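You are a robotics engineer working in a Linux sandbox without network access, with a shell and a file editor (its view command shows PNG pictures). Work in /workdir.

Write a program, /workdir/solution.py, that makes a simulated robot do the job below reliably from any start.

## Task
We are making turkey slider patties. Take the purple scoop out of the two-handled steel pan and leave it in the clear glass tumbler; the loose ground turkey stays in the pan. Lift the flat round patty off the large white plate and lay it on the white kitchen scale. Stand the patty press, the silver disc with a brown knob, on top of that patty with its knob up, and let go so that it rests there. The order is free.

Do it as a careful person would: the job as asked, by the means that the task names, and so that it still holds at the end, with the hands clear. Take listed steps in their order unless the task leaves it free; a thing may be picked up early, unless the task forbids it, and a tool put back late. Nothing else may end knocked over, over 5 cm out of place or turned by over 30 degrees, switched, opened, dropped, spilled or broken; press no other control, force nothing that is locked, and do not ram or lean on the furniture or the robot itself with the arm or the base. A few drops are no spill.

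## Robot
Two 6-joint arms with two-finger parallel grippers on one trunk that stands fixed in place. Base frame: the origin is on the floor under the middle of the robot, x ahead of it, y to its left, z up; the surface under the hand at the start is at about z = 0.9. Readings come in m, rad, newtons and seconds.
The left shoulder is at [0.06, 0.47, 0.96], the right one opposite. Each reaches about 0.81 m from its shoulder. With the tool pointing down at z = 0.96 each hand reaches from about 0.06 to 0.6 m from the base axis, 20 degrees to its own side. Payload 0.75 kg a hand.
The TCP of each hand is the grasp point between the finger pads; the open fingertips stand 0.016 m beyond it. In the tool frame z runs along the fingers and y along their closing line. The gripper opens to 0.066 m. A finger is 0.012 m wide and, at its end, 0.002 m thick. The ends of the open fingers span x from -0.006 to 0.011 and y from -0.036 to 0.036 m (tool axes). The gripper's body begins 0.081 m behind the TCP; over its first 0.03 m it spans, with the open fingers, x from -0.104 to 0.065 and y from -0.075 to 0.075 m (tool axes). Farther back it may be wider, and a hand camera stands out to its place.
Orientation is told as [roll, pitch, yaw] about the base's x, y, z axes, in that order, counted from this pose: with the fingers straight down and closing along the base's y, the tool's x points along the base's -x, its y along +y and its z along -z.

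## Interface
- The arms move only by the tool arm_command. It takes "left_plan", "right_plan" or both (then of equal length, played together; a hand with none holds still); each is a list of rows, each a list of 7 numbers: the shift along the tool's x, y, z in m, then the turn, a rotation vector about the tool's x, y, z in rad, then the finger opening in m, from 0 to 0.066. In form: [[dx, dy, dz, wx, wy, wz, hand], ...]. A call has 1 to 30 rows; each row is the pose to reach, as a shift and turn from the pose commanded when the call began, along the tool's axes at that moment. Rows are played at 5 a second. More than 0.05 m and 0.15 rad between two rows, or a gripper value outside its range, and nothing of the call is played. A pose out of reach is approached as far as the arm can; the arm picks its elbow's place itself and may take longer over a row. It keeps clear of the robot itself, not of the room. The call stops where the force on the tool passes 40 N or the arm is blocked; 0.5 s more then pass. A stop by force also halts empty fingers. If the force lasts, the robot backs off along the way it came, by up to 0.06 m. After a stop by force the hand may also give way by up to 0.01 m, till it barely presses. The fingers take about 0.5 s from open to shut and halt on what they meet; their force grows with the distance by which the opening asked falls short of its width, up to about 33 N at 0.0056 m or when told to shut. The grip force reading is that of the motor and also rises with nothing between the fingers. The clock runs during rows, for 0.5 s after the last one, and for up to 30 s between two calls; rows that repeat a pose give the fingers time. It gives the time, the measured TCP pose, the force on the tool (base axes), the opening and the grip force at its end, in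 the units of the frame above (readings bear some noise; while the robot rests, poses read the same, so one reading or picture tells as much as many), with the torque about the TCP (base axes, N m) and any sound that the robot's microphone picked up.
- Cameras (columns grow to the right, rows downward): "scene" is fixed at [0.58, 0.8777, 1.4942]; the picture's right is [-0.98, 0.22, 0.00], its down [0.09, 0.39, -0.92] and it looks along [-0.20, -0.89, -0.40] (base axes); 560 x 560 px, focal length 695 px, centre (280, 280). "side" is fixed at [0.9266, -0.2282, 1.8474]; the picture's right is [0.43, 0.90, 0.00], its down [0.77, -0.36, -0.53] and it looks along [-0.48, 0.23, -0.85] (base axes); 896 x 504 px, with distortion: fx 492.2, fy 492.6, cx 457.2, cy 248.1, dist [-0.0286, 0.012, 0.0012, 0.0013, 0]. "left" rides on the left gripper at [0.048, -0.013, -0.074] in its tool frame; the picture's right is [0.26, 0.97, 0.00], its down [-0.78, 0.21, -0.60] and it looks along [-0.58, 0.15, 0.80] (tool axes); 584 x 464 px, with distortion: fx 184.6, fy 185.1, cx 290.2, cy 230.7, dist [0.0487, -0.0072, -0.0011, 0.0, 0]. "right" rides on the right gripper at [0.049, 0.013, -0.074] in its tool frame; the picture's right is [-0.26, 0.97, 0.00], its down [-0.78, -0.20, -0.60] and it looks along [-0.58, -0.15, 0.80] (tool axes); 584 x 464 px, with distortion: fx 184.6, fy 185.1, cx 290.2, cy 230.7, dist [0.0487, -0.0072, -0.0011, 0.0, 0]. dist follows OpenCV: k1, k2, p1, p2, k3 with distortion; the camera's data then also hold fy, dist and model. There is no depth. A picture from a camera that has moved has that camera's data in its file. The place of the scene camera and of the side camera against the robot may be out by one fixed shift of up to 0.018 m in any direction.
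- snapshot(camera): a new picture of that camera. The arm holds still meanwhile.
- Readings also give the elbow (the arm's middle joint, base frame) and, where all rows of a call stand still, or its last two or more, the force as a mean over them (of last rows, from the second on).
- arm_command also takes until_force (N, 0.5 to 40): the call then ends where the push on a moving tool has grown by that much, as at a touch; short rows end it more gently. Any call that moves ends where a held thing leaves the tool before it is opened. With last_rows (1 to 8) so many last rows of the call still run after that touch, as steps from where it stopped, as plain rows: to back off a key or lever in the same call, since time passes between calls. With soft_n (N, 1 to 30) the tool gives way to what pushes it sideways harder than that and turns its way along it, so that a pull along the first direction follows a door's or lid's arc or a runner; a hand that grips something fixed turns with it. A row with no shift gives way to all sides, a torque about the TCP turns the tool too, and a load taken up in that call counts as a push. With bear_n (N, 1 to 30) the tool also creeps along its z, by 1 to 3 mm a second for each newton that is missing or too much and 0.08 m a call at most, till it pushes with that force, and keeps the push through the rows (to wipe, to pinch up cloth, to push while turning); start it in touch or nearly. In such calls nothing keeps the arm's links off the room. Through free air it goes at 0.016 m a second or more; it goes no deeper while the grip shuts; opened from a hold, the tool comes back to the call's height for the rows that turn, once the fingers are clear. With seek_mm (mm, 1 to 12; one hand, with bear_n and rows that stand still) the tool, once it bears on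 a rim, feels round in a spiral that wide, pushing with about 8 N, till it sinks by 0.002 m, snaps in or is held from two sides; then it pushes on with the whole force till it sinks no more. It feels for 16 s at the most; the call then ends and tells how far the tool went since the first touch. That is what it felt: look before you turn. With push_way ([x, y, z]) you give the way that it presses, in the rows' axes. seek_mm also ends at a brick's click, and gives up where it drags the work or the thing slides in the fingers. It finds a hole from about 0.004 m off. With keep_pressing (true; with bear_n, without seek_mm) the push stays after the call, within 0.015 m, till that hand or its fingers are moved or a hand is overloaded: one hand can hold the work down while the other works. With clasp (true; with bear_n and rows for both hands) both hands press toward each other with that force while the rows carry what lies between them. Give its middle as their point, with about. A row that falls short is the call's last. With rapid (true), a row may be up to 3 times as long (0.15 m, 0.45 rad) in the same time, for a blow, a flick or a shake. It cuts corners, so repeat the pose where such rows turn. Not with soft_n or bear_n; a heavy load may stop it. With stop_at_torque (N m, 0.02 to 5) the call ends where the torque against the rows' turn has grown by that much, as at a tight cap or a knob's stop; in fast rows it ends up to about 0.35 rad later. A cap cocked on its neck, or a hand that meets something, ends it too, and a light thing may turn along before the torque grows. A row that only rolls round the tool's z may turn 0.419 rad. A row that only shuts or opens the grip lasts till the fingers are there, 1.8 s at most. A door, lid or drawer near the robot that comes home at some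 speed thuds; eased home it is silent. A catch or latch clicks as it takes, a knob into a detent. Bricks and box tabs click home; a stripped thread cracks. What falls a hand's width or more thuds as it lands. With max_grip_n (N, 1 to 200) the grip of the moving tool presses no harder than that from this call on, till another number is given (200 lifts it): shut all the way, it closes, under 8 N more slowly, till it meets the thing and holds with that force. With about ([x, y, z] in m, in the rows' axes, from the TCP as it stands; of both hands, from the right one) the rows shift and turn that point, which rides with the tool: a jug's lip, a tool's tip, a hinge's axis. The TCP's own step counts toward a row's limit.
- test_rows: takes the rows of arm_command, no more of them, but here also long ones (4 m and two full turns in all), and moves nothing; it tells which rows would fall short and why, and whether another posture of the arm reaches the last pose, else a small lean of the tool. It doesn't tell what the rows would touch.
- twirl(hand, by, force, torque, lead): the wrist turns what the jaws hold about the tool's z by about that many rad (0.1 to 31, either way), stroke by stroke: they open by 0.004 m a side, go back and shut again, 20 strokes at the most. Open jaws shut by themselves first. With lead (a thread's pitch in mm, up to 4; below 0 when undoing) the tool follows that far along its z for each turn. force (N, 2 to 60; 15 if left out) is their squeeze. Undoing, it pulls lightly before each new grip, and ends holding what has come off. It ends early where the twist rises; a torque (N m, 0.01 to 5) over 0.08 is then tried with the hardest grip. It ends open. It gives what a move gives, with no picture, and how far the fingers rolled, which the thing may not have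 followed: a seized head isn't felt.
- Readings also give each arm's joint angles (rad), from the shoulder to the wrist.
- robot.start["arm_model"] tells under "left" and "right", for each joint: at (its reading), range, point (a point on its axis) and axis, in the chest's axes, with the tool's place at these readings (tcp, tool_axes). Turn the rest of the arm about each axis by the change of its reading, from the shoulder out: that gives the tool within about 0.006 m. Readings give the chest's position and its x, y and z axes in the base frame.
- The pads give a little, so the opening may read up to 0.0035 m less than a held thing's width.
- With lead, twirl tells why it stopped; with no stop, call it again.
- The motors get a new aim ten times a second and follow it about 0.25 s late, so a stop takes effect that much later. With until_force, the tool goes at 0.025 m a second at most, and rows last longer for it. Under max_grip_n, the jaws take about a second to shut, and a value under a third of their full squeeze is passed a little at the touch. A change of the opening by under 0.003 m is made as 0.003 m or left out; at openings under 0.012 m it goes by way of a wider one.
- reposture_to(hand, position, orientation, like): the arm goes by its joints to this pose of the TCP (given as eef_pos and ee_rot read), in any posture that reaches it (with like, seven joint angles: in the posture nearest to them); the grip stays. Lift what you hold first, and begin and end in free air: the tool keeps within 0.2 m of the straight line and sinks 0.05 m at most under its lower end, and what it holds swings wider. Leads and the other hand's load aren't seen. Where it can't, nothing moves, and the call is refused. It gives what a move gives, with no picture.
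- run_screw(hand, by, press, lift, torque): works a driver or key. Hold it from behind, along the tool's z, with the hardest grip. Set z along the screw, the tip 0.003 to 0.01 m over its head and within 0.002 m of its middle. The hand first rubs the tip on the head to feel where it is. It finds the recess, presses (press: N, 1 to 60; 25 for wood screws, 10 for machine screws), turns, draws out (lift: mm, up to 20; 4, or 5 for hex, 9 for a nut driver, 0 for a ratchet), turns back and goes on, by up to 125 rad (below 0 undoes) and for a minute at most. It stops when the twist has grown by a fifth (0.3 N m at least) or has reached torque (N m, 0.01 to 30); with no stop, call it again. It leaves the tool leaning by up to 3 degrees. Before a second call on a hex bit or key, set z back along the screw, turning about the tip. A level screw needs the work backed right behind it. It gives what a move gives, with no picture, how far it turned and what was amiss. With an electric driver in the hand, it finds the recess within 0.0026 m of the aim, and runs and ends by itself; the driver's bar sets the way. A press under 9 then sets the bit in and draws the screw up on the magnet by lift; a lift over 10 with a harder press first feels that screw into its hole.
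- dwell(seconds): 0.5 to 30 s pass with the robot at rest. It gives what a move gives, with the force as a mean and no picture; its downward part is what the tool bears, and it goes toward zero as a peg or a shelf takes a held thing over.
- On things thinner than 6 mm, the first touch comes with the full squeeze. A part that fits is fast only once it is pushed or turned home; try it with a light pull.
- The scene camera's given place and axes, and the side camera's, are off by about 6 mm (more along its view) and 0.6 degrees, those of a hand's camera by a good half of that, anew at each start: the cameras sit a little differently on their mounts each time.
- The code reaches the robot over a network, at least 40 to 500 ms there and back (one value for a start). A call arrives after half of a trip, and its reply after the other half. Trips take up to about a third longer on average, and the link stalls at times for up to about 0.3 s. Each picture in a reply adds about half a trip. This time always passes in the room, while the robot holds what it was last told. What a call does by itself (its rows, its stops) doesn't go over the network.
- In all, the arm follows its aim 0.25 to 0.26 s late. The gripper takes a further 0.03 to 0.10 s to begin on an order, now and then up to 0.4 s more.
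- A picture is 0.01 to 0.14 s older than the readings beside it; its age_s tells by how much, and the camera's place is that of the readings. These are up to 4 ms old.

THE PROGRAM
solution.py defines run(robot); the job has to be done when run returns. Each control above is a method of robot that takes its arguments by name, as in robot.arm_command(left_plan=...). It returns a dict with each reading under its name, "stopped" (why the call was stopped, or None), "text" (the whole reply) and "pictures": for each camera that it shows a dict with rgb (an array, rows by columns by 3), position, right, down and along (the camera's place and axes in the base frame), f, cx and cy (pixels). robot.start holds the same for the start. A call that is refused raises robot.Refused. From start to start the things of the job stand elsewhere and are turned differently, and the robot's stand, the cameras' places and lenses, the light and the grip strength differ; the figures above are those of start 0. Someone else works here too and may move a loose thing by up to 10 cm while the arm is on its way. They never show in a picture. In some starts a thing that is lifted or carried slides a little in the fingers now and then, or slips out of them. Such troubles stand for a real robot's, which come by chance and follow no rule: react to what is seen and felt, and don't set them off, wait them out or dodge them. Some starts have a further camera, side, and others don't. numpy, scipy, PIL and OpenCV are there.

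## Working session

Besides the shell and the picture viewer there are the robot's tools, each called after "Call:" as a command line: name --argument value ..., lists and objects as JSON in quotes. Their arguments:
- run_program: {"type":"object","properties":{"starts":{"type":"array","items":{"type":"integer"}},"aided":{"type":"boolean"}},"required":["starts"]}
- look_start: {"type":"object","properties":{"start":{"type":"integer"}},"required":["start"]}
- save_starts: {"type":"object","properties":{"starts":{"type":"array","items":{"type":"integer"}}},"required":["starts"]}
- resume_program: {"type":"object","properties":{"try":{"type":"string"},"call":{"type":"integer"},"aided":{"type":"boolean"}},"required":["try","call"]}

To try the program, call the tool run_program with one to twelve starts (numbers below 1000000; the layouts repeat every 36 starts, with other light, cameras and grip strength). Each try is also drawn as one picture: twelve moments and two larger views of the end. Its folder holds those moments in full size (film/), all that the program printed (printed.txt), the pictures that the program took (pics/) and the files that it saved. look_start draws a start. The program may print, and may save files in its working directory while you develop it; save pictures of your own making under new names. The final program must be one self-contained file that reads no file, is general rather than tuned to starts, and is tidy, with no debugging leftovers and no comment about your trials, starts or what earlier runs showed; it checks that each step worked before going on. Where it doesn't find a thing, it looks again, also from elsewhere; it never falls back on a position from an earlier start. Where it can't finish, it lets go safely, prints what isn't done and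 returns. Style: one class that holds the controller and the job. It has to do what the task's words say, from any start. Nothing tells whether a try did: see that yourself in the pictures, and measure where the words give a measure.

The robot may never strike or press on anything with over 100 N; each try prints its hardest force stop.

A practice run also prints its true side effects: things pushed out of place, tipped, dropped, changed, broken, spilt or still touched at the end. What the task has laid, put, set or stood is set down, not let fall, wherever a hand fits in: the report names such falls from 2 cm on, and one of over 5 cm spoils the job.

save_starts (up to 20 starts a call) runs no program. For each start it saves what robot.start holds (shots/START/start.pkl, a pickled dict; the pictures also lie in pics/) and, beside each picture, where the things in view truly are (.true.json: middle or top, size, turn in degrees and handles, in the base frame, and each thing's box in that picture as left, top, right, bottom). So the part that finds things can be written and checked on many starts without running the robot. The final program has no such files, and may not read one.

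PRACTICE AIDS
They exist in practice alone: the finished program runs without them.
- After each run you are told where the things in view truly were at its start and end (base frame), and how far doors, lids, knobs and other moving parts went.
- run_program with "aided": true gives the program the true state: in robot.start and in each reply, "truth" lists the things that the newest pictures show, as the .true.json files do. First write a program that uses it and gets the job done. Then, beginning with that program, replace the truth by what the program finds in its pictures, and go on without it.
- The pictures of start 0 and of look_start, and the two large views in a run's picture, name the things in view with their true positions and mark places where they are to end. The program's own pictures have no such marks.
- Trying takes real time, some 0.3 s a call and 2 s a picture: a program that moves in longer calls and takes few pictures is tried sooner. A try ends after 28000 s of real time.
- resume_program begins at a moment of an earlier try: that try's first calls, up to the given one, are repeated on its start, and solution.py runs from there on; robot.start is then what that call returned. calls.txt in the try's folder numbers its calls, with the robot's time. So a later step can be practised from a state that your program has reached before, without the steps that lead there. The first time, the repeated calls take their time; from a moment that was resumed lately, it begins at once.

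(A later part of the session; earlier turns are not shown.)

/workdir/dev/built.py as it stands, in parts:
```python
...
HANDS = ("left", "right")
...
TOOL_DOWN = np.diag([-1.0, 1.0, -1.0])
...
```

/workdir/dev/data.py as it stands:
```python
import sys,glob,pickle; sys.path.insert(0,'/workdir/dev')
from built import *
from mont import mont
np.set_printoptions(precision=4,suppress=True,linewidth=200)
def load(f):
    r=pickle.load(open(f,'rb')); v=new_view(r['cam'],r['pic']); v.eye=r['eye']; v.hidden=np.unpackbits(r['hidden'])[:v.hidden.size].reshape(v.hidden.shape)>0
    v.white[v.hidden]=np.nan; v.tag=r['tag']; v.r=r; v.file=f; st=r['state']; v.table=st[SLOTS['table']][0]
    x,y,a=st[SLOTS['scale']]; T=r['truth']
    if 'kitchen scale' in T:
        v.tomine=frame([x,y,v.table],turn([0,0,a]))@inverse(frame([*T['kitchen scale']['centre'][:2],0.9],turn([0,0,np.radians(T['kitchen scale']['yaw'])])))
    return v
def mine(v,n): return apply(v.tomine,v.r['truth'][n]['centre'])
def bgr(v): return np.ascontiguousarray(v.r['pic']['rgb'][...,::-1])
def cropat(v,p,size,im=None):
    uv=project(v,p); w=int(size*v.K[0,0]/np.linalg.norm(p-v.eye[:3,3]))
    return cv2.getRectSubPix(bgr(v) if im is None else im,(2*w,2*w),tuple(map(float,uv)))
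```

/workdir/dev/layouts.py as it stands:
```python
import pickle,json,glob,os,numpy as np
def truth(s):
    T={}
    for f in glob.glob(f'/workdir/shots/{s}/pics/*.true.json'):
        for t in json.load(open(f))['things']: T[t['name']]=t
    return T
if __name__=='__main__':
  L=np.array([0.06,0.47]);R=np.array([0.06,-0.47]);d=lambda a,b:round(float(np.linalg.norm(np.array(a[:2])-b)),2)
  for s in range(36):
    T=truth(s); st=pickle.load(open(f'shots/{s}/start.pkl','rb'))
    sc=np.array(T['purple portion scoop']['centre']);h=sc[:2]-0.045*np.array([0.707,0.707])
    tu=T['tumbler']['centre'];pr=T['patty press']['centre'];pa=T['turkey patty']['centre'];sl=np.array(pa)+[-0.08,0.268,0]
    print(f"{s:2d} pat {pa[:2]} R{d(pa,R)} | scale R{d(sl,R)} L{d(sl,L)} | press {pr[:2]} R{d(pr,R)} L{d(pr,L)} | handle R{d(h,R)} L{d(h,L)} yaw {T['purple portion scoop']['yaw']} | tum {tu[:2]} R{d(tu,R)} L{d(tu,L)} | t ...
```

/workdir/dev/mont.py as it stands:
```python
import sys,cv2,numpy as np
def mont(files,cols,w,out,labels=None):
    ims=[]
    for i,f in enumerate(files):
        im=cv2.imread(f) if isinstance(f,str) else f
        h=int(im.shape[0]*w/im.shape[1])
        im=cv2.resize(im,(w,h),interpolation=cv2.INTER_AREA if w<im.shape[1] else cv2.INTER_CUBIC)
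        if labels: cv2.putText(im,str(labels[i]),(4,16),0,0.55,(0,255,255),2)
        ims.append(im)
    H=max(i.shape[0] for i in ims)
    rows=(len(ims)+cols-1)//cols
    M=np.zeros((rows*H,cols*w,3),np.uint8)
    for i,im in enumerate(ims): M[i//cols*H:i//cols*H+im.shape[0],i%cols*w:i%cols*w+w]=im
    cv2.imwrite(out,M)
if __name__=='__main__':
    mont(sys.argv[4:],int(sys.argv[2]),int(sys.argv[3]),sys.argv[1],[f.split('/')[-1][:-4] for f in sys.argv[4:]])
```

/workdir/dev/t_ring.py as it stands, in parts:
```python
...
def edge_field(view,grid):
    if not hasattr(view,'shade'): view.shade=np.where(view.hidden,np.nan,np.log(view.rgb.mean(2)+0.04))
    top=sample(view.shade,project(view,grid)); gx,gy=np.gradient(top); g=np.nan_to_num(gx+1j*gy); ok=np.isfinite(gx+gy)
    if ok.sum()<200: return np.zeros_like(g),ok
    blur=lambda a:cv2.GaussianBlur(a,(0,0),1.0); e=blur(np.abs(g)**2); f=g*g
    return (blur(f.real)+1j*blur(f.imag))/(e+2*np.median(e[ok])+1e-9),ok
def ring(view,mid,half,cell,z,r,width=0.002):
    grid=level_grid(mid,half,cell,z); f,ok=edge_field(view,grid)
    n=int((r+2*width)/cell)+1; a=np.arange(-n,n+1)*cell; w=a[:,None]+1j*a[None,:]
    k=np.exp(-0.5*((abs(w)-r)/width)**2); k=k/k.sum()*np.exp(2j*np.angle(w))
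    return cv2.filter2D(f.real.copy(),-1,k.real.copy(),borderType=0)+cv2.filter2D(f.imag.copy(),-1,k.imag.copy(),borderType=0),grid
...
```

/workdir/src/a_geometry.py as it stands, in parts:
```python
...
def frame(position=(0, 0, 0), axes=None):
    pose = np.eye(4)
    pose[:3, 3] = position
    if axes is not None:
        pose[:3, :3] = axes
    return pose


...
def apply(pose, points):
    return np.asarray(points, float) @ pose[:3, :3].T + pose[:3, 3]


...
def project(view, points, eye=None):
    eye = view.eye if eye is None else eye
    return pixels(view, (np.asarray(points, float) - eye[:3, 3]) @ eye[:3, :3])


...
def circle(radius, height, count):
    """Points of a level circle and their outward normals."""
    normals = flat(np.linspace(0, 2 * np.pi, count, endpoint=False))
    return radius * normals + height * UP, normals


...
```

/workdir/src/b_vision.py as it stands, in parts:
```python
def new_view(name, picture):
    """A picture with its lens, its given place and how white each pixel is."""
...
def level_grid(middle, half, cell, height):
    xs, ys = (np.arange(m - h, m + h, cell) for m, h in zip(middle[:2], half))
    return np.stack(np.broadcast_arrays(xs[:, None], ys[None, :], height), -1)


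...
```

View /workdir/start0/pics/000_scene.png

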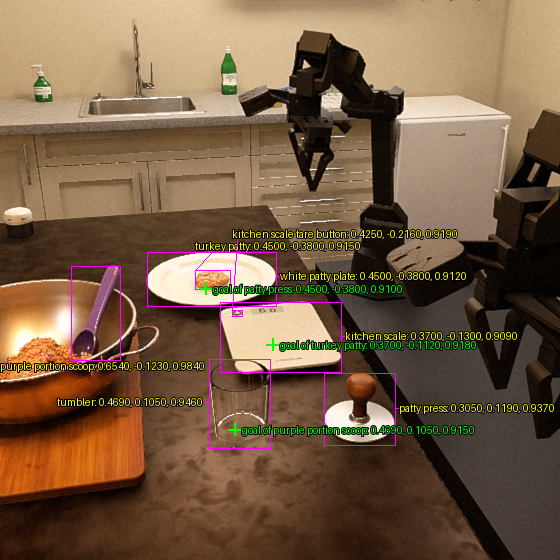

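```bash
cd /workdir; cat > dev/t_sv.py <<'E'
from data import *
ims=[]
for R in ['runs/023_start12','runs/023_start22']:
    for f in sorted(glob.glob(R+'/snap*scoop*')+glob.glob(R+'/snap*handle*')+glob.glob(R+'/snap*_s.pkl')):
        v=load(f); p=mine(v,'purple portion scoop')
        if np.isfinite(project(v,p)).all(): ims.append(cv2.resize(cropat(v,p,0.13),(330,330),interpolation=cv2.INTER_CUBIC))
mont(ims,5,330,'pics/a.png')
E
python3 dev/t_sv.py
```

```text
(no output)
```

View /workdir/pics/a.png

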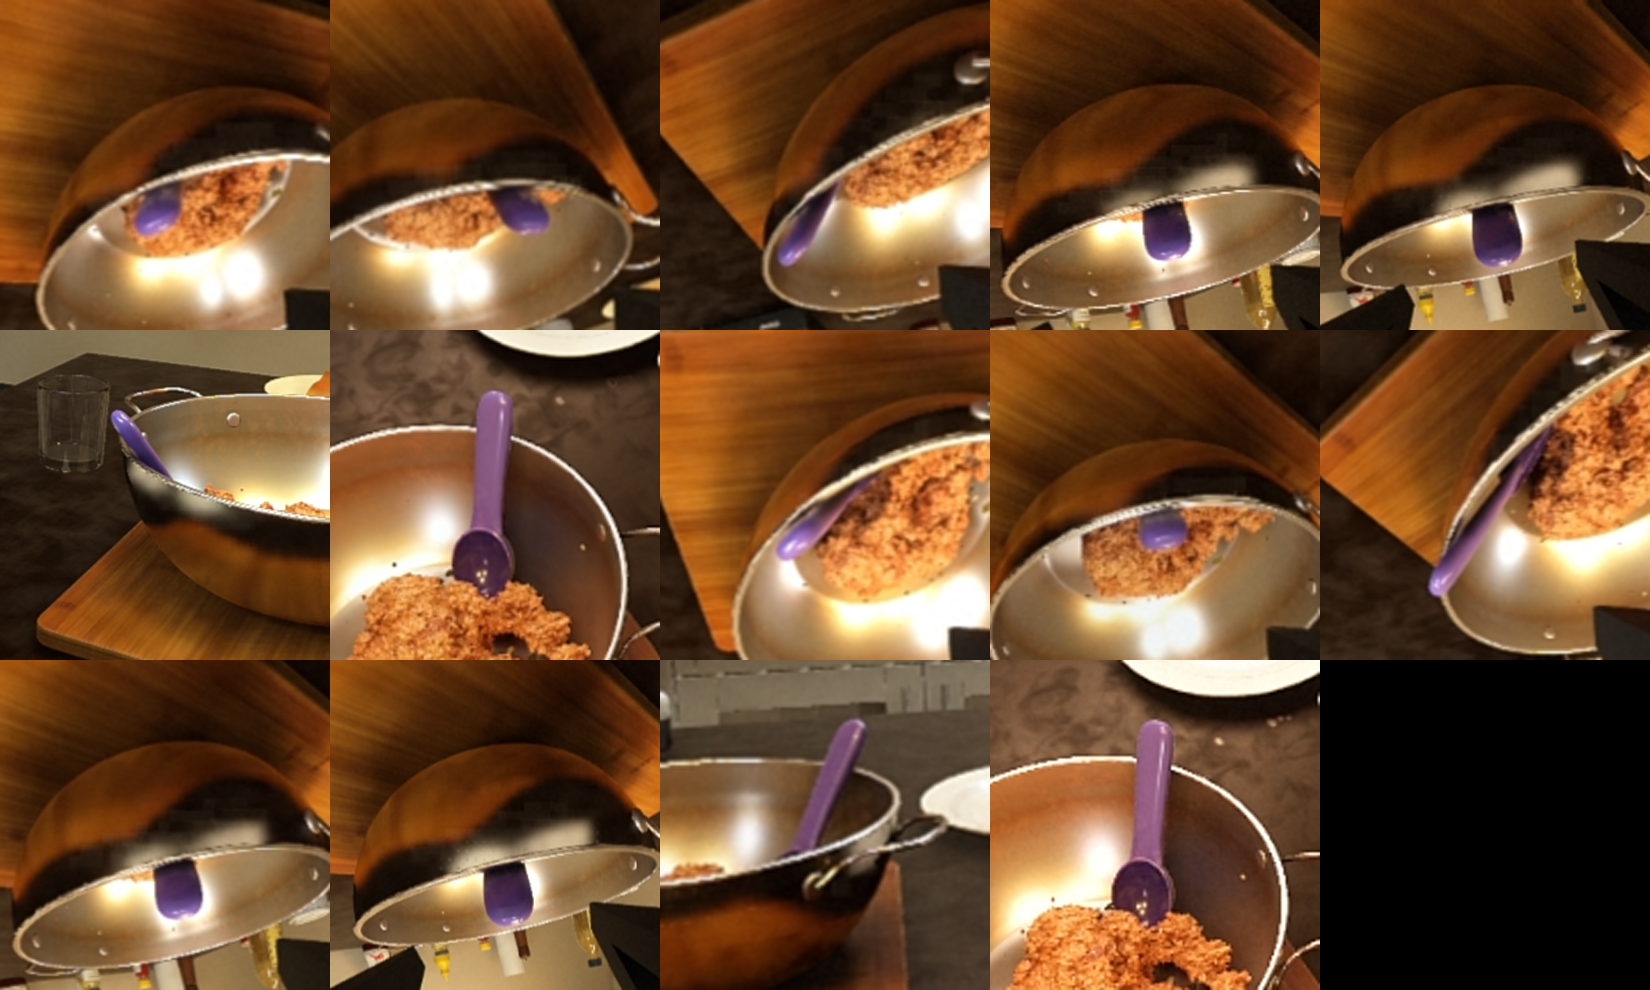

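```bash
cd /workdir; cat > dev/t_glob.py <<'E'
from t_ring import *
import time
ims=[]
def peaks(S,g,p):
    d=np.linalg.norm(g[...,:2]-p[:2],axis=-1); k=np.unravel_index(np.where(d<0.01,S,-1).argmax(),S.shape); k2=np.unravel_index(np.where(d>0.02,S,-1).argmax(),S.shape)
    return f'{S[k]:.2f} e{np.round(1e3*(g[k]-p)[:2]).astype(int)} 2nd {S[k2]:.2f} {np.round(g[k2]-p,2)[:2]}'
for R in sorted(glob.glob('runs/023*')):
    V=[load(f) for f in sorted(glob.glob(R+'/snap*'))]
    sets={'Rcal':[v for v in V if v.tag in('cal','first') and v.name=='right'],'Lcal':[v for v in V if v.tag=='cal' and v.name=='left'],'scene':[v for v in V if v.name=='scene']}
    for n,z,r in [('tumbler',0.091,0.039),('patty press',0.004,0.049)]:
        p=mine(V[-1],n); out=[]
        for k,vs in sets.items():
            S=0
            for v in vs: s,g=ring(v,(0.45,0.0),(0.35,0.6),0.002,V[-1].table+z,r,0.0015); S=S+s
            out.append(k+' '+peaks(S/len(vs),g,p))
        print(R[9:],n[:7],' | '.join(out))
        for v in V:
            if v.tag==n[-5:] or v.tag==n[:3]:
                s,g=ring(v,p,(0.16,0.16),0.001,V[-1].table+z,r,0.001); print('        single',v.name,round(np.linalg.norm(v.eye[:3,3]-p),2),peaks(s,g,p))
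E
time python3 dev/t_glob.py; python3 dev/layouts.py | head -50
```

```text
start1 tumbler Rcal 0.05 e[6 1] 2nd 0.14 [ 0.25 -0.35] | Lcal 0.43 e[2 3] 2nd 0.20 [-0.17 -0.02] | scene 0.62 e[4 3] 2nd 0.78 [-0.03  0.11]
        single right 0.33 0.51 e[-7  6] 2nd 0.31 [ 0.07 -0.06]
        single left 0.26 0.77 e[-1  1] 2nd 0.30 [-0.07 -0.12]
        single left 0.26 0.71 e[1 3] 2nd 0.24 [0.08 0.  ]
        single left 0.26 0.64 e[1 0] 2nd 0.33 [-0.07  0.01]
start1 patty p Rcal 0.40 e[-3  2] 2nd 0.32 [ 0.11 -0.29] | Lcal 0.45 e[1 0] 2nd 0.33 [ 0.02 -0.17] | scene 0.78 e[3 6] 2nd 0.61 [ 0.05 -0.13]
        single right 0.33 0.79 e[-5  4] 2nd 0.30 [-0.02 -0.  ]
        single left 0.22 0.98 e[-1  0] 2nd 0.26 [-0.01 -0.03]
        single left 0.23 0.86 e[ 1 -1] 2nd 0.33 [ 0.03 -0.07]
start12 tumbler Rcal 0.03 e[ 8 -6] 2nd 0.17 [ 0.27 -0.38] | Lcal 0.45 e[2 0] 2nd 0.19 [-0.15 -0.02] | scene 0.13 e[-4 -8] 2nd 0.80 [-0.01 -0.25]
        single right 0.33 0.18 e[ 8 -5] 2nd 0.55 [ 0.02 -0.01]
        single left 0.26 0.71 e[1 1] 2nd 0.29 [0.12 0.03]
        single left 0.26 0.66 e[0 1] 2nd 0.29 [0.08 0.01]
        single left 0.26 0.61 e[ 0 -2] 2nd 0.35 [-0.12  0.05]
start12 patty p Rcal 0.33 e[ 9 -5] 2nd 0.39 [ 0.02 -0.01] | Lcal 0.39 e[ 1 -1] 2nd 0.32 [ 0.03 -0.17] | scene 0.63 e[ 1 -9] 2nd 0.75 [ 0.   -0.02]
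        single right 0.33 0.29 e[ 6 -8] 2nd 0.62 [ 0.02 -0.01]
        single left 0.22 0.98 e[0 0] 2nd 0.30 [-0.01 -0.03]
        single left 0.22 0.84 e[ 1 -1] 2nd 0.33 [ 0.04 -0.09]
start14 tumbler Rcal 0.00 e[ 7 -7] 2nd 0.14 [-0.1  -0.53] | Lcal 0.36 e[5 3] 2nd 0.18 [-0.17 -0.09] | scene 0.61 e[3 1] 2nd 0.82 [-0.09  0.04]
        single right 0.33 0.32 e[ 9 -2] 2nd 0.36 [ 0.07 -0.13]
        single left 0.26 0.75 e[0 1] 2nd 0.32 [ 0.11 -0.02]
        single left 0.26 0.59 e[0 1] 2nd 0.30 [ 0.07 -0.05]
        single left 0.26 0.63 e[1 0] 2nd 0.33 [0.1  0.02]
start14 patty p Rcal 0.28 e[ 8 -4] 2nd 0.31 [ 0.12 -0.31] | Lcal 0.42 e[2 0] 2nd 0.33 [ 0.03 -0.17] | scene 0.84 e[2 0] 2nd 0.64 [ 0.12 -0.05]
        single right 0.34 0.60 e[ 9 -2] 2nd 0.27 [ 0.02 -0.01]
        single left 0.22 0.98 e[0 0] 2nd 0.27 [-0.01 -0.02]
        single left 0.22 0.83 e[ 1 -1] 2nd 0.33 [ 0.03 -0.07]
start22 tumbler Rcal 0.09 e[8 0] 2nd 0.16 [-0.15 -0.35] | Lcal 0.55 e[ 4 -4] 2nd 0.23 [-0.05 -0.06] | scene 0.41 e[ 0 -8] 2nd 0.78 [-0.1   0.22]
        single right 0.33 0.10 e[ 7 -7] 2nd 0.59 [ 0.02 -0.01]
        single left 0.26 0.68 e[ 4 -1] 2nd 0.34 [0.09 0.05]
        single left 0.26 0.62 e[0 1] 2nd 0.31 [0.04 0.02]
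        single left 0.27 0.41 e[ 1 -3] 2nd 0.36 [-0.07 -0.02]
start22 patty p Rcal 0.17 e[ 8 -1] 2nd 0.32 [ 0.1  -0.38] | Lcal 0.32 e[-2 -1] 2nd 0.32 [ 0.1  -0.24] | scene 0.79 e[ 2 -7] 2nd 0.41 [ 0.12 -0.3 ]
        single right 0.33 0.25 e[ 9 -4] 2nd 0.72 [ 0.02 -0.01]
        single left 0.22 0.81 e[0 1] 2nd 0.25 [-0.01 -0.03]
        single left 0.23 0.86 e[ 1 -1] 2nd 0.33 [-0.03 -0.01]
start27 tumbler Rcal 0.15 e[-1  9] 2nd 0.13 [-0.07  0.04] | Lcal 0.61 e[1 1] 2nd 0.17 [-0.01  0.02] | scene 0.63 e[-5  9] 2nd 0.52 [ 0.09 -0.03]
        single right 0.33 0.52 e[-4  8] 2nd 0.67 [-0.07  0.06]
        single left 0.26 0.77 e[1 1] 2nd 0.35 [-0.06 -0.05]
        single left 0.26 0.70 e[ 1 -2] 2nd 0.31 [0.13 0.06]
        single left 0.26 0.82 e[0 1] 2nd 0.32 [ 0.01 -0.11]
start27 patty p Rcal 0.25 e[6 0] 2nd 0.34 [ 0.06 -0.39] | Lcal 0.19 e[2 6] 2nd 0.32 [-0.03 -0.26] | scene 0.57 e[-2  6] 2nd 0.56 [-0.11  0.05]
        single right 0.33 0.76 e[-5  5] 2nd 0.35 [ 0.08 -0.11]
        single left 0.22 0.98 e[-1  0] 2nd 0.22 [-0.02 -0.02]
        single left 0.23 0.85 e[ 1 -1] 2nd 0.33 [ 0.07 -0.04]
start28 tumbler Rcal 0.01 e[ 3 -9] 2nd 0.13 [-0.08 -0.52] | Lcal 0.37 e[1 3] 2nd 0.15 [-0.11 -0.21] | scene 0.59 e[5 3] 2nd 0.79 [-0.05  0.05]
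        single right 0.33 0.37 e[ 8 -5] 2nd 0.36 [0.09 0.04]
        single left 0.26 0.59 e[0 1] 2nd 0.33 [ 0.12 -0.01]
        single left 0.26 0.41 e[0 0] 2nd 0.29 [ 0.09 -0.05]
        single left 0.26 0.54 e[1 0] 2nd 0.34 [0.12 0.02]
start28 patty p Rcal 0.21 e[ 5 -4] 2nd 0.32 [ 0.12 -0.35] | Lcal 0.25 e[1 0] 2nd 0.33 [ 0.03 -0.22] | scene 0.81 e[5 6] 2nd 0.53 [ 0.08 -0.05]
        single right 0.33 0.86 e[ 9 -3] 2nd 0.29 [0.06 0.09]
        single left 0.22 0.95 e[1 0] 2nd 0.25 [-0.01 -0.1 ]
        single left 0.22 0.85 e[ 1 -1] 2nd 0.28 [-0.02 -0.1 ]
 0 pat [0.45, -0.38] R0.4 | scale R0.47 L0.66 | press [0.305, 0.119] R0.64 L0.43 | handle R0.64 L0.84 yaw 45.0 | tum [0.469, 0.105] R0.71 L0.55 | t-p 0.16
 1 pat [0.45, -0.33] R0.41 | scale R0.51 L0.62 | press [0.303, 0.155] R0.67 L0.4 | handle R0.67 L0.8 yaw 45.0 | tum [0.478, 0.178] R0.77 L0.51 | t-p 0.18
 2 pat [0.45, -0.28] R0.43 | scale R0.55 L0.57 | press [0.384, 0.269] R0.81 L0.38 | handle R0.7 L0.77 yaw 45.0 | tum [0.316, 0.144] R0.67 L0.41 | t-p 0.14
 3 pat [0.45, -0.38] R0.4 | scale R0.47 L0.66 | press [0.311, 0.091] R0.61 L0.45 | handle R0.64 L0.84 yaw 45.0 | tum [0.466, 0.096] R0.7 L0.55 | t-p 0.16
 4 pat [0.45, -0.38] R0.4 | scale R0.47 L0.66 | press [0.283, 0.133] R0.64 L0.4 | handle R0.64 L0.84 yaw 45.0 | tum [0.48, 0.135] R0.74 L0.54 | t-p 0.2
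 5 pat [0.45, -0.28] R0.43 | scale R0.55 L0.57 | press [0.332, 0.236] R0.76 L0.36 | handle R0.7 L0.77 yaw 45.0 | tum [0.495, 0.22] R0.82 L0.5 | t-p 0.16
 6 pat [0.45, -0.28] R0.43 | scale R0.55 L0.57 | press [0.299, 0.247] R0.76 L0.33 | handle R0.7 L0.77 yaw 45.0 | tum [0.502, 0.279] R0.87 L0.48 | t-p 0.21
 7 pat [0.45, -0.38] R0.4 | scale R0.47 L0.66 | press [0.351, 0.178] R0.71 L0.41 | handle R0.64 L0.84 yaw 45.0 | tum [0.481, 0.115] R0.72 L0.55 | t-p 0.14
 8 pat [0.45, -0.28] R0.43 | scale R0.55 L0.57 | press [0.303, 0.299] R0.81 L0.3 | handle R0.7 L0.77 yaw 45.0 | tum [0.463, 0.269] R0.84 L0.45 | t-p 0.16
 9 pat [0.45, -0.38] R0.4 | scale R0.47 L0.66 | press [0.304, 0.127] R0.64 L0.42 | handle R0.64 L0.84 yaw 45.0 | tum [0.45, 0.078] R0.67 L0.55 | t-p 0.15
10 pat [0.45, -0.38] R0.4 | scale R0.47 L0.66 | press [0.291, 0.063] R0.58 L0.47 | handle R0.64 L0.84 yaw 45.0 | tum [0.414, 0.159] R0.72 L0.47 | t-p 0.16
11 pat [0.45, -0.38] R0.4 | scale R0.47 L0.66 | press [0.342, 0.181] R0.71 L0.4 | handle R0.64 L0.84 yaw 45.0 | tum [0.478, 0.042] R0.66 L0.6 | t-p 0.19
12 pat [0.45, -0.38] R0.4 | scale R0.47 L0.66 | press [0.298, 0.102] R0.62 L0.44 | handle R0.64 L0.84 yaw 45.0 | tum [0.461, 0.122] R0.72 L0.53 | t-p 0.16
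13 pat [0.45, -0.38] R0.4 | scale R0.47 L0.66 | press [0.299, 0.175] R0.69 L0.38 | handle R0.64 L0.84 yaw 45.0 | tum [0.449, 0.149] R0.73 L0.5 | t-p 0.15
14 pat [0.45, -0.28] R0.43 | scale R0.55 L0.57 | press [0.298, 0.207] R0.72 L0.35 | handle R0.7 L0.77 yaw 45.0 | tum [0.465, 0.282] R0.85 L0.45 | t-p 0.18
15 pat [0.45, -0.28] R0.43 | scale R0.55 L0.57 | press [0.33, 0.235] R0.75 L0.36 | handle R0.7 L0.77 yaw 45.0 | tum [0.473, 0.294] R0.87 L0.45 | t-p 0.15
16 pat [0.45, -0.28] R0.43 | scale R0.55 L0.57 | press [0.291, 0.245] R0.75 L0.32 | handle R0.7 L0.77 yaw 45.0 | tum [0.467, 0.223] R0.8 L0.48 | t-p 0.18
17 pat [0.45, -0.33] R0.41 | scale R0.51 L0.62 | press [0.31, 0.185] R0.7 L0.38 | handle R0.67 L0.8 yaw 45.0 | tum [0.45, 0.126] R0.71 L0.52 | t-p 0.15
18 pat [0.45, -0.38] R0.4 | scale R0.47 L0.66 | press [0.326, 0.081] R0.61 L0.47 | handle R0.64 L0.84 yaw 45.0 | tum [0.496, 0.168] R0.77 L0.53 | t-p 0.19
19 pat [0.45, -0.28] R0.43 | scale R0.55 L0.57 | press [0.285, 0.165] R0.67 L0.38 | handle R0.7 L0.77 yaw 45.0 | tum [0.513, 0.26] R0.86 L0.5 | t-p 0.25
20 pat [0.45, -0.38] R0.4 | scale R0.47 L0.66 | press [0.299, 0.115] R0.63 L0.43 | handle R0.64 L0.84 yaw 45.0 | tum [0.534, 0.174] R0.8 L0.56 | t-p 0.24
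21 pat [0.45, -0.28] R0.43 | scale R0.55 L0.57 | press [0.334, 0.236] R0.76 L0.36 | handle R0.7 L0.77 yaw 45.0 | tum [0.486, 0.149] R0.75 L0.53 | t-p 0.18
22 pat [0.45, -0.58] R0.41 | scale R0.35 L0.84 | press [0.32, -0.029] R0.51 L0.56 | handle R0.57 L1.0 yaw 45.0 | tum [0.474, -0.07] R0.58 L0.68 | t-p 0.16
23 pat [0.5, -0.43] R0.44 | scale R0.47 L0.73 | press [0.334, 0.096] R0.63 L0.46 | handle R0.67 L0.91 yaw 45.0 | tum [0.501, 0.074] R0.7 L0.59 | t-p 0.17
24 pat [0.5, -0.43] R0.44 | scale R0.47 L0.73 | press [0.347, 0.126] R0.66 L0.45 | handle R0.67 L0.91 yaw 45.0 | tum [0.492, 0.016] R0.65 L0.63 | t-p 0.18
25 pat [0.45, -0.28] R0.43 | scale R0.55 L0.57 | press [0.291, 0.23] R0.74 L0.33 | handle R0.7 L0.77 yaw 45.0 | tum [0.445, 0.162] R0.74 L0.49 | t-p 0.17
26 pat [0.45, -0.28] R0.43 | scale R0.55 L0.57 | press [0.31, 0.183] R0.7 L0.38 | handle R0.7 L0.77 yaw 45.0 | tum [0.431, 0.154] R0.73 L0.49 | t-p 0.12
27 pat [0.5, -0.43] R0.44 | scale R0.47 L0.73 | press [0.404, 0.149] R0.71 L0.47 | handle R0.67 L0.91 yaw 45.0 | tum [0.435, 0.008] R0.61 L0.6 | t-p 0.14
28 pat [0.45, -0.23] R0.46 | scale R0.6 L0.53 | press [0.303, 0.308] R0.82 L0.29 | handle R0.73 L0.74 yaw 45.0 | tum [0.441, 0.325] R0.88 L0.41 | t-p 0.14
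29 pat [0.45, -0.28] R0.43 | scale R0.55 L0.57 | press [0.288, 0.286] R0.79 L0.29 | handle R0.7 L0.77 yaw 45.0 | tum [0.487, 0.246] R0.83 L0.48 | t-p 0.2
30 pat [0.45, -0.23] R0.46 | scale R0.6 L0.53 | press [0.296, 0.251] R0.76 L0.32 | handle R0.73 L0.74 yaw 45.0 | tum [0.496, 0.299] R0.88 L0.47 | t-p 0.21
31 pat [0.45, -0.38] R0.4 | scale R0.47 L0.66 | press [0.32, 0.092] R0.62 L0.46 | handle R0.64 L0.84 yaw 45.0 | tum [0.478, 0.135] R0.74 L0.54 | t-p 0.16
32 pat [0.5, -0.43] R0.44 | scale R0.47 L0.73 | press [0.395, 0.0] R0.58 L0.58 | handle R0.67 L0.91 yaw 45.0 | tum [0.522, 0.121] R0.75 L0.58 | t-p 0.18
33 pat [0.45, -0.28] R0.43 | scale R0.55 L0.57 | press [0.284, 0.188] R0.7 L0.36 | handle R0.7 L0.77 yaw 45.0 | tum [0.463, 0.199] R0.78 L0.49 | t-p 0.18
34 pat [0.5, -0.43] R0.44 | scale R0.47 L0.73 | press [0.354, 0.08] R0.62 L0.49 | handle R0.67 L0.91 yaw 45.0 | tum [0.513, 0.141] R0.76 L0.56 | t-p 0.17
35 pat [0.45, -0.38] R0.4 | scale R0.47 L0.66 | press [0.329, 0.182] R0.71 L0.39 | handle R0.64 L0.84 yaw 45.0 | tum [0.43, 0.049] R0.64 L0.56 | t-p 0.17
real	0m10.136s
user	0m9.556s
sys	0m0.524s
```

```bash
cd /workdir; cat > dev/t_rz.py <<'E'
from t_ring import *
ims=[];maps=[]
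zs=np.arange(-0.004,0.101,0.002); rs=np.arange(0.008,0.055,0.001)
for n,tag in [('tumbler','tum'),('patty press','press')]:
  M=np.zeros((len(zs),len(rs))); c=0
  for R in sorted(glob.glob('runs/023*')):
    V=[load(f) for f in sorted(glob.glob(R+'/snap*left_'+tag+'*'))]
    for v in V:
        p=mine(v,n); 
        if R[-2:] in('12','27') : ims.append(cv2.resize(cropat(v,p,0.08),(300,300),interpolation=cv2.INTER_CUBIC))
        s,g=ring(v,p,(0.06,0.06),0.001,v.table+(0.091 if tag=='tum' else 0.004),0.039 if tag=='tum' else 0.049,0.001); p=g[np.unravel_index(s.argmax(),s.shape)]
        for i,z in enumerate(zs):
            g=level_grid(p,(0.06,0.06),0.001,v.table+z); f,ok=edge_field(v,g); w=(g[...,0]-p[0])+1j*(g[...,1]-p[1]); a=(f*np.exp(-2j*np.angle(w))).real
            for k,r in enumerate(rs): M[i,k]+=a[abs(abs(w)-r)<0.0008].mean()
        c+=1
  M/=c; maps.append(cv2.resize(cv2.applyColorMap(np.clip(M[::-1]*300,0,255).astype(np.uint8),cv2.COLORMAP_JET),(300,300),interpolation=cv2.INTER_NEAREST))
  from scipy.ndimage import maximum_filter
  pk=np.argwhere((M==maximum_filter(M,3))&(M>0.15)); print(n,sorted([(round(float(M[i,k]),2),round(float(zs[i]),3),round(float(rs[k]),3)) for i,k in pk])[::-1])
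mont(ims+maps,6,300,'pics/a.png')
E
python3 dev/t_rz.py
```

```text
tumbler [(0.62, 0.092, 0.039), (0.49, 0.002, 0.035), (0.48, 0.01, 0.034), (0.22, 0.044, 0.04), (0.21, 0.068, 0.041), (0.21, 0.062, 0.041)]
patty press [(0.9, 0.004, 0.05), (0.82, 0.068, 0.019), (0.49, 0.008, 0.015), (0.39, 0.014, 0.011), (0.26, 0.044, 0.018), (0.21, 0.04, 0.009), (0.19, 0.048, 0.049), (0.18, 0.04, 0.021), (0.17, 0.024, 0.008), (0.16, 0.034, 0.037), (0.16, 0.028, 0.021)]
```

View /workdir/pics/a.png

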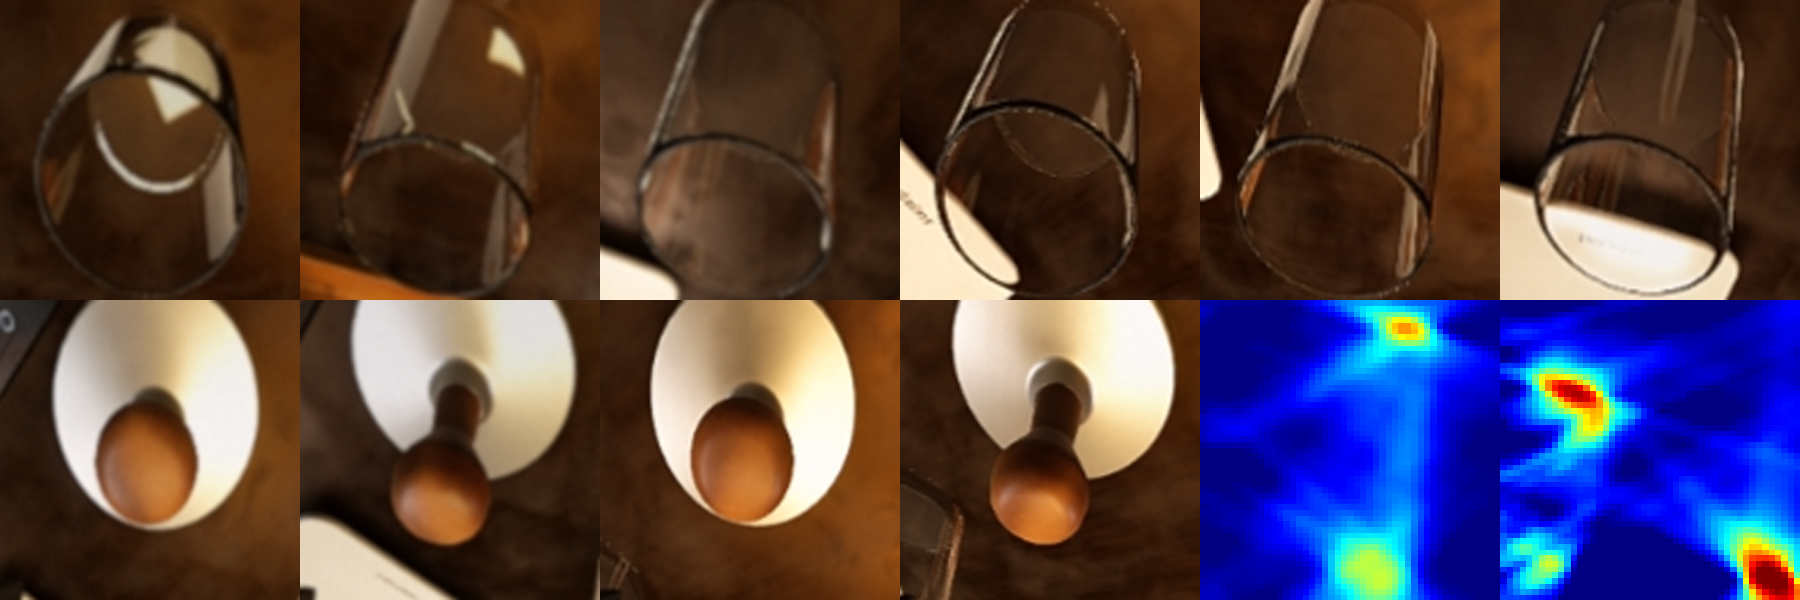

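```bash
cd /workdir; cat > dev/t_pur.py <<'E'
from data import *
import json
def purple(v):
    r,g,b=np.moveaxis(v.rgb,2,0); return np.minimum(b-g,3*(r-g)+0.03)/(b+g+0.12)
ims=[]
for s in range(0,40):
    st=pickle.load(open(f'shots/{s}/start.pkl','rb')); out=[]
    for c in st['pictures']:
        v=new_view(c,st['pictures'][c]); p=purple(v); T=[t for t in json.load(open(f'shots/{s}/pics/000_{c}.true.json'))['things'] if 'scoop' in t['name']]
        m=np.zeros(p.shape,bool)
        if T: l,t,r,b=T[0]['box']; m[max(t-6,0):b+6,max(l-6,0):r+6]=1
        ins=p[m]; ins=ins[ins>0.03]
        out.append(f"{c[:2]} in {np.round(np.percentile(ins,[25,50,90]),2) if len(ins) else None} n{(ins>0.08).sum()} out {p[~m].max():.2f} n{(p[~m]>0.08).sum()}")
        if T and c=='scene' and s%3==0 and s<36:
            q=np.array(T[0]['centre']); ims.append(cv2.resize(cropat(v,q,0.1),(200,200))); ims.append(cv2.resize(cropat(v,q,0.1,cv2.applyColorMap(np.clip(p*800,0,255).astype(np.uint8),cv2.COLORMAP_JET)),(200,200)))
    if s%2==0: print(s,' | '.join(out))
mont(ims,8,200,'pics/a.png')
E
python3 dev/t_pur.py
```

```text
Traceback (most recent call last):
  File "/workdir/dev/t_pur.py", line 15, in <module>
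    q=np.array(T[0]['centre']); ims.append(cv2.resize(cropat(v,q,0.1),(200,200))); ims.append(cv2.resize(cropat(v,q,0.1,cv2.applyColorMap(np.clip(p*800,0,255).astype(np.uint8),cv2.COLORMAP_JET)),(200,200)))
                                                      ~~~~~~^^^^^^^^^
  File "/workdir/dev/data.py", line 16, in cropat
    return cv2.getRectSubPix(bgr(v) if im is None else im,(2*w,2*w),tuple(map(float,uv)))
                             ~~~^^^
  File "/workdir/dev/data.py", line 13, in bgr
    def bgr(v): return np.ascontiguousarray(v.r['pic']['rgb'][...,::-1])
                                            ^^^
AttributeError: 'types.SimpleNamespace' object has no attribute 'r'
```

View /workdir/pics/a.png

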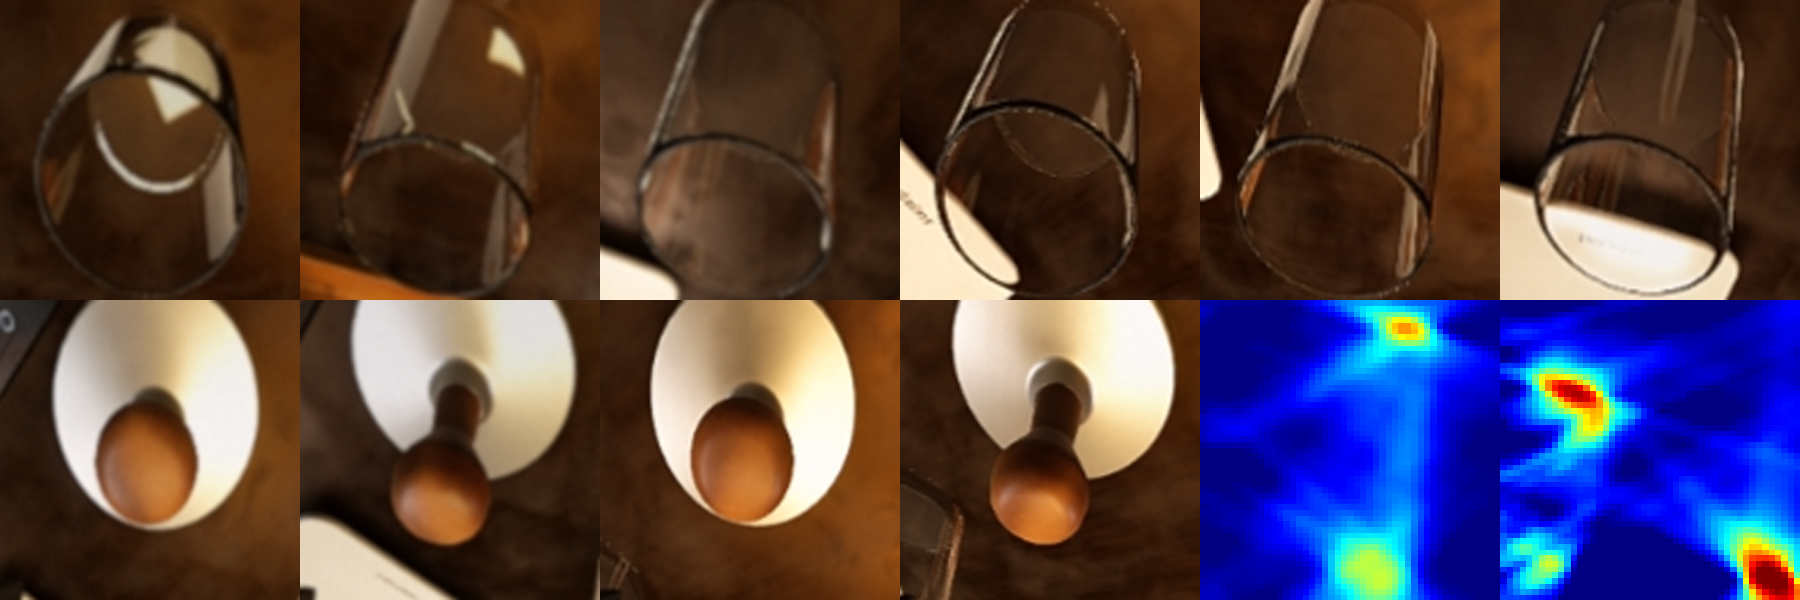

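```bash
cd /workdir; sed -i "s/v=new_view(c,st\['pictures'\]\[c\]); p=purple/v=new_view(c,st['pictures'][c]); v.r={'pic':st['pictures'][c]}; p=purple/" dev/t_pur.py; python3 dev/t_pur.py
```

```text
Traceback (most recent call last):
  File "/workdir/dev/t_pur.py", line 11, in <module>
    if T: l,t,r,b=T[0]['box']; m[max(t-6,0):b+6,max(l-6,0):r+6]=1
                  ~~~~^^^^^^^
KeyError: 'box'
```

```bash
cd /workdir; sed -i "s/if 'scoop' in t\['name'\]\]/if 'scoop' in t['name'] and 'box' in t]/" dev/t_pur.py; python3 dev/t_pur.py
```

```text
0 sc in [0.09 0.12 0.2 ] n981 out 0.10 n1 | ri in [0.08 0.13 0.21] n106 out 0.04 n0 | le in None n0 out 0.02 n0 | si in [0.11 0.15 0.18] n970 out 0.02 n0
2 sc in [0.13 0.22 0.27] n363 out 0.02 n0 | ri in [0.09 0.15 0.25] n112 out 0.02 n0 | le in [0.07 0.11 0.18] n91 out 0.07 n0 | si in [0.12 0.15 0.18] n2928 out 0.05 n0
4 sc in [0.13 0.18 0.25] n842 out 0.09 n2 | ri in [0.1  0.15 0.23] n109 out 0.03 n0 | le in None n0 out 0.02 n0 | si in [0.12 0.15 0.22] n2159 out 0.00 n0
6 sc in [0.11 0.15 0.23] n1262 out 0.09 n2 | ri in None n0 out 0.02 n0 | le in None n0 out 0.04 n0 | si in [0.1  0.14 0.19] n569 out 0.04 n0
8 sc in [0.12 0.18 0.24] n776 out 0.04 n0 | ri in [0.09 0.14 0.22] n104 out 0.05 n0 | le in [0.06 0.09 0.13] n33 out 0.01 n0 | si in [0.11 0.13 0.16] n2594 out 0.00 n0
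10 sc in [0.13 0.18 0.26] n912 out 0.08 n0 | ri in [0.09 0.13 0.21] n98 out 0.02 n0 | le in None n0 out 0.01 n0 | si in [0.13 0.17 0.2 ] n897 out 0.03 n0
12 sc in [0.13 0.23 0.3 ] n747 out 0.03 n0 | ri in [0.08 0.15 0.24] n105 out 0.05 n0 | le in None n0 out 0.02 n0 | si in [0.12 0.15 0.18] n1537 out 0.03 n0
14 sc in [0.12 0.16 0.23] n1349 out 0.10 n16 | ri in [0.07 0.13 0.22] n96 out 0.01 n0 | le in [0.04 0.06 0.09] n8 out 0.03 n0 | si in [0.12 0.16 0.19] n1315 out 0.01 n0
16 sc in [0.13 0.17 0.25] n2662 out 0.03 n0 | ri in [0.09 0.15 0.25] n109 out 0.04 n0 | le in [0.04 0.06 0.1 ] n12 out 0.02 n0 | si in [0.12 0.16 0.18] n2574 out 0.02 n0
18 sc in [0.13 0.22 0.28] n763 out 0.05 n0 | ri in [0.08 0.13 0.22] n87 out 0.03 n0 | le in None n0 out 0.02 n0 | si in [0.1  0.14 0.18] n1172 out 0.05 n0
20 sc in [0.11 0.15 0.23] n1185 out 0.09 n3 | ri in [0.08 0.13 0.2 ] n83 out 0.02 n0 | le in None n0 out 0.04 n0 | si in [0.1  0.14 0.18] n1740 out 0.02 n0
22 sc in [0.1  0.13 0.17] n508 out 0.13 n3 | ri in [0.1  0.16 0.26] n153 out 0.02 n0 | le in None n0 out 0.02 n0 | si in [0.1  0.13 0.17] n1119 out 0.01 n0
24 sc in [0.13 0.2  0.27] n277 out 0.06 n0 | ri in [0.08 0.12 0.23] n94 out 0.03 n0 | le in None n0 out 0.01 n0 | si in [0.1  0.14 0.18] n444 out 0.04 n0
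26 sc in [0.11 0.15 0.22] n1578 out 0.01 n0 | ri in [0.07 0.12 0.22] n81 out 0.05 n0 | le in None n0 out 0.04 n0 | si in [0.1  0.13 0.17] n1408 out 0.04 n0
28 sc in [0.11 0.14 0.21] n1315 out 0.08 n0 | ri in None n0 out 0.05 n0 | le in [0.06 0.09 0.16] n73 out 0.02 n0 | si in [0.12 0.16 0.19] n2801 out 0.03 n0
30 sc in [0.11 0.17 0.26] n480 out 0.01 n0 | ri in None n0 out 0.04 n0 | le in [0.06 0.1  0.17] n92 out 0.03 n0 | si in [0.09 0.13 0.17] n619 out 0.02 n0
32 sc in [0.12 0.17 0.25] n703 out 0.10 n19 | ri in [0.07 0.12 0.2 ] n77 out 0.02 n0 | le in None n0 out 0.02 n0 | si in [0.13 0.17 0.22] n1795 out 0.03 n0
34 sc in [0.12 0.21 0.28] n265 out 0.03 n0 | ri in [0.08 0.13 0.21] n90 out 0.03 n0 | le in None n0 out 0.08 n1 | si in [0.13 0.17 0.21] n2369 out 0.03 n0
36 sc in [0.11 0.15 0.23] n1390 out 0.03 n0 | ri in [0.1  0.16 0.25] n118 out 0.03 n0 | le in None n0 out 0.02 n0 | si in [0.1  0.13 0.17] n1524 out 0.05 n0
38 sc in [0.16 0.25 0.31] n411 out 0.04 n0 | ri in [0.09 0.15 0.26] n125 out 0.04 n0 | le in None n0 out 0.03 n0 | si in [0.13 0.17 0.23] n2504 out 0.10 n14
```

View /workdir/pics/a.png

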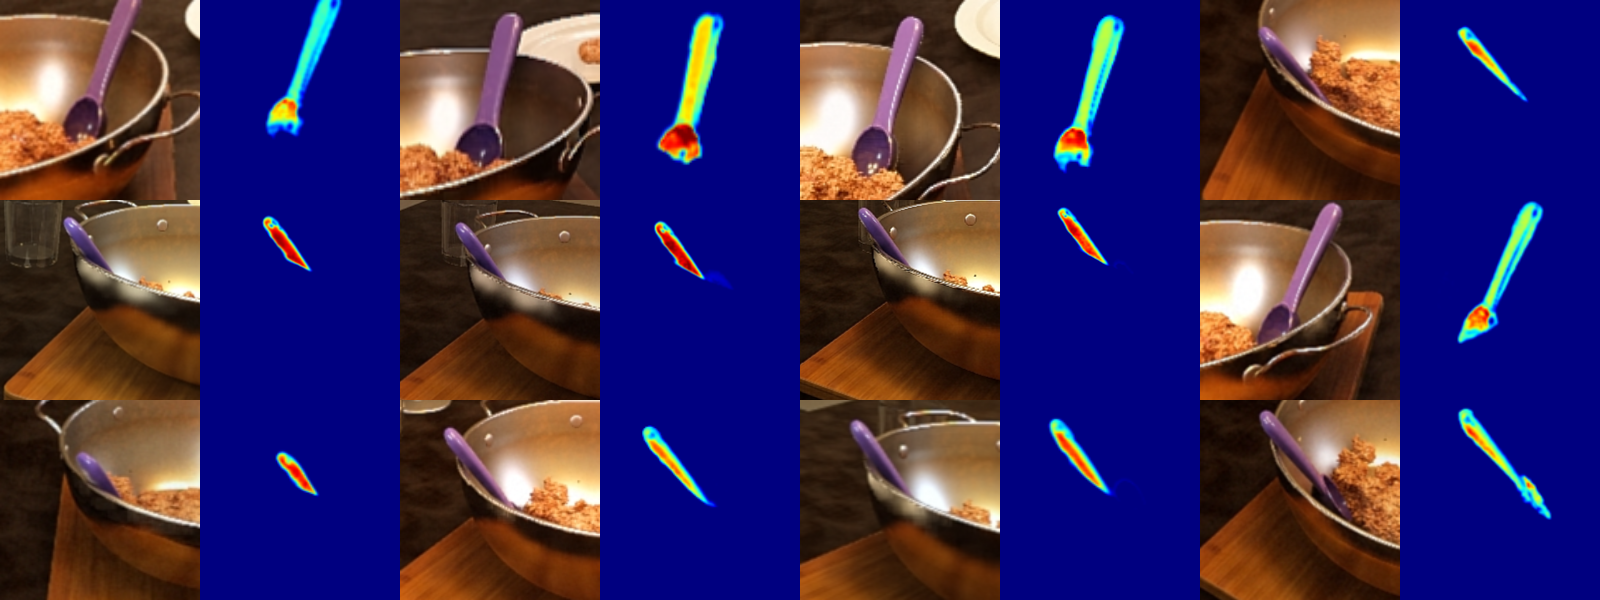

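```bash
cd /workdir; cat > dev/t_hand.py <<'E'
from data import *
FB=np.array([[0.004, 0.002, 0.011, 0.006], [0.004, 0.004, 0.0, 0.008], [0.004, 0.008, -0.015, 0.011], [0.003, 0.012, -0.032, 0.016], [0.002, 0.018, -0.055, 0.022]])
HB=np.array([[0,0.05,-0.1,0.028],[0,-0.05,-0.1,0.028],[0,0,-0.11,0.035],[0.048,0,-0.095,0.028],[-0.05,0,-0.11,0.03],[-0.085,0.02,-0.1,0.025],[-0.085,-0.02,-0.1,0.025],[0,0,-0.155,0.042],[0,0,-0.2,0.042]])
ims=[]
for s in range(0,36):
    st=pickle.load(open(f'shots/{s}/start.pkl','rb'))
    for c in ('scene','side'):
      if c not in st['pictures']: continue
      v=new_view(c,st['pictures'][c]); v.r={'pic':st['pictures'][c]}
      for h in HANDS:
        T=frame(st[h+'_eef_pos'],Rotation.from_euler('xyz',st[h+'_ee_rot']).as_matrix()@TOOL_DOWN); mid=apply(T,[0,0,-0.08]); uv=project(v,mid)
        H,W=v.white.shape
        if not(70<uv[0]<W-70 and 70<uv[1]<H-70): continue
        im=cv2.resize((255*(bgr(v)/255.)**0.55).astype(np.uint8),None,fx=3,fy=3,interpolation=cv2.INTER_CUBIC)
        B=np.r_[FB+[0,.033,0,0],(FB+[0,.033,0,0])*[1,-1,1,1],HB]
        for b in B:
            p=apply(T,b[:3]); u=project(v,p); cv2.circle(im,tuple((u*3+1).astype(int)),int(3*b[3]*v.K[0,0]/((p-v.eye[:3,3])@v.eye[:3,2])),(0,255,0),1)
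        w=int(3*0.17*v.K[0,0]/np.linalg.norm(mid-v.eye[:3,3])); ims.append((w,cv2.resize(cv2.getRectSubPix(im,(2*w,2*w),tuple(map(float,uv*3))),(400,400),interpolation=cv2.INTER_AREA)))
print(len(ims)); ims.sort(key=lambda a:-a[0]); mont([i for w,i in ims[::max(1,len(ims)//10)][:8]],4,400,'pics/a.png')
mont([f for f in [f'shots/{s}/pics/000_side.png' for s in (1,6,12,22,23,28,30,35,20)]],3,560,'pics/b.png')
st=pickle.load(open(f'shots/0/start.pkl','rb')); print([j['range'] for j in st['arm_model']['left']['joints']] if 'joints' in st['arm_model']['left'] else st['arm_model']['left'])
E
python3 dev/t_hand.py | cut -c1-900
```

```text
94
{'at': [-0.00244, -0.31817, 0.0, 1.51355, -0.00017, 1.95302, -0.00314], 'range': [[-3.05433, 3.05433], [-1.81514, 1.22173], [0.0, 0.0], [0.03491, 3.10669], [-3.05433, 3.05433], [-1.8326, 2.19911], [-3.05433, 3.05433]], 'point': [[0.06, 0.47, -0.048], [0.06, 0.47, 0.0], [0.06, 0.47, 0.0], [0.0227, 0.4699, 0.3036], [0.2088, 0.4704, 0.3769], [0.3018, 0.4706, 0.4136], [0.3011, 0.4706, 0.3088]], 'axis': [[0.0, 0.0, -1.0], [-0.0024, 1.0, 0.0], [0.0, 0.0, 0.0], [-0.0024, 1.0, 0.0], [-0.9303, -0.0022, -0.3667], [-0.0025, 1.0, 0.0002], [0.0068, -0.0002, 1.0]], 'slides': [False, False, False, False, False, False, False], 'tcp': [0.3005, 0.4706, 0.2138], 'tool_axes': [[-1.0, -0.0002, 0.006], [-0.0002, 1.0, 0.0002], [-0.006, 0.0002, -1.0]]}
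```

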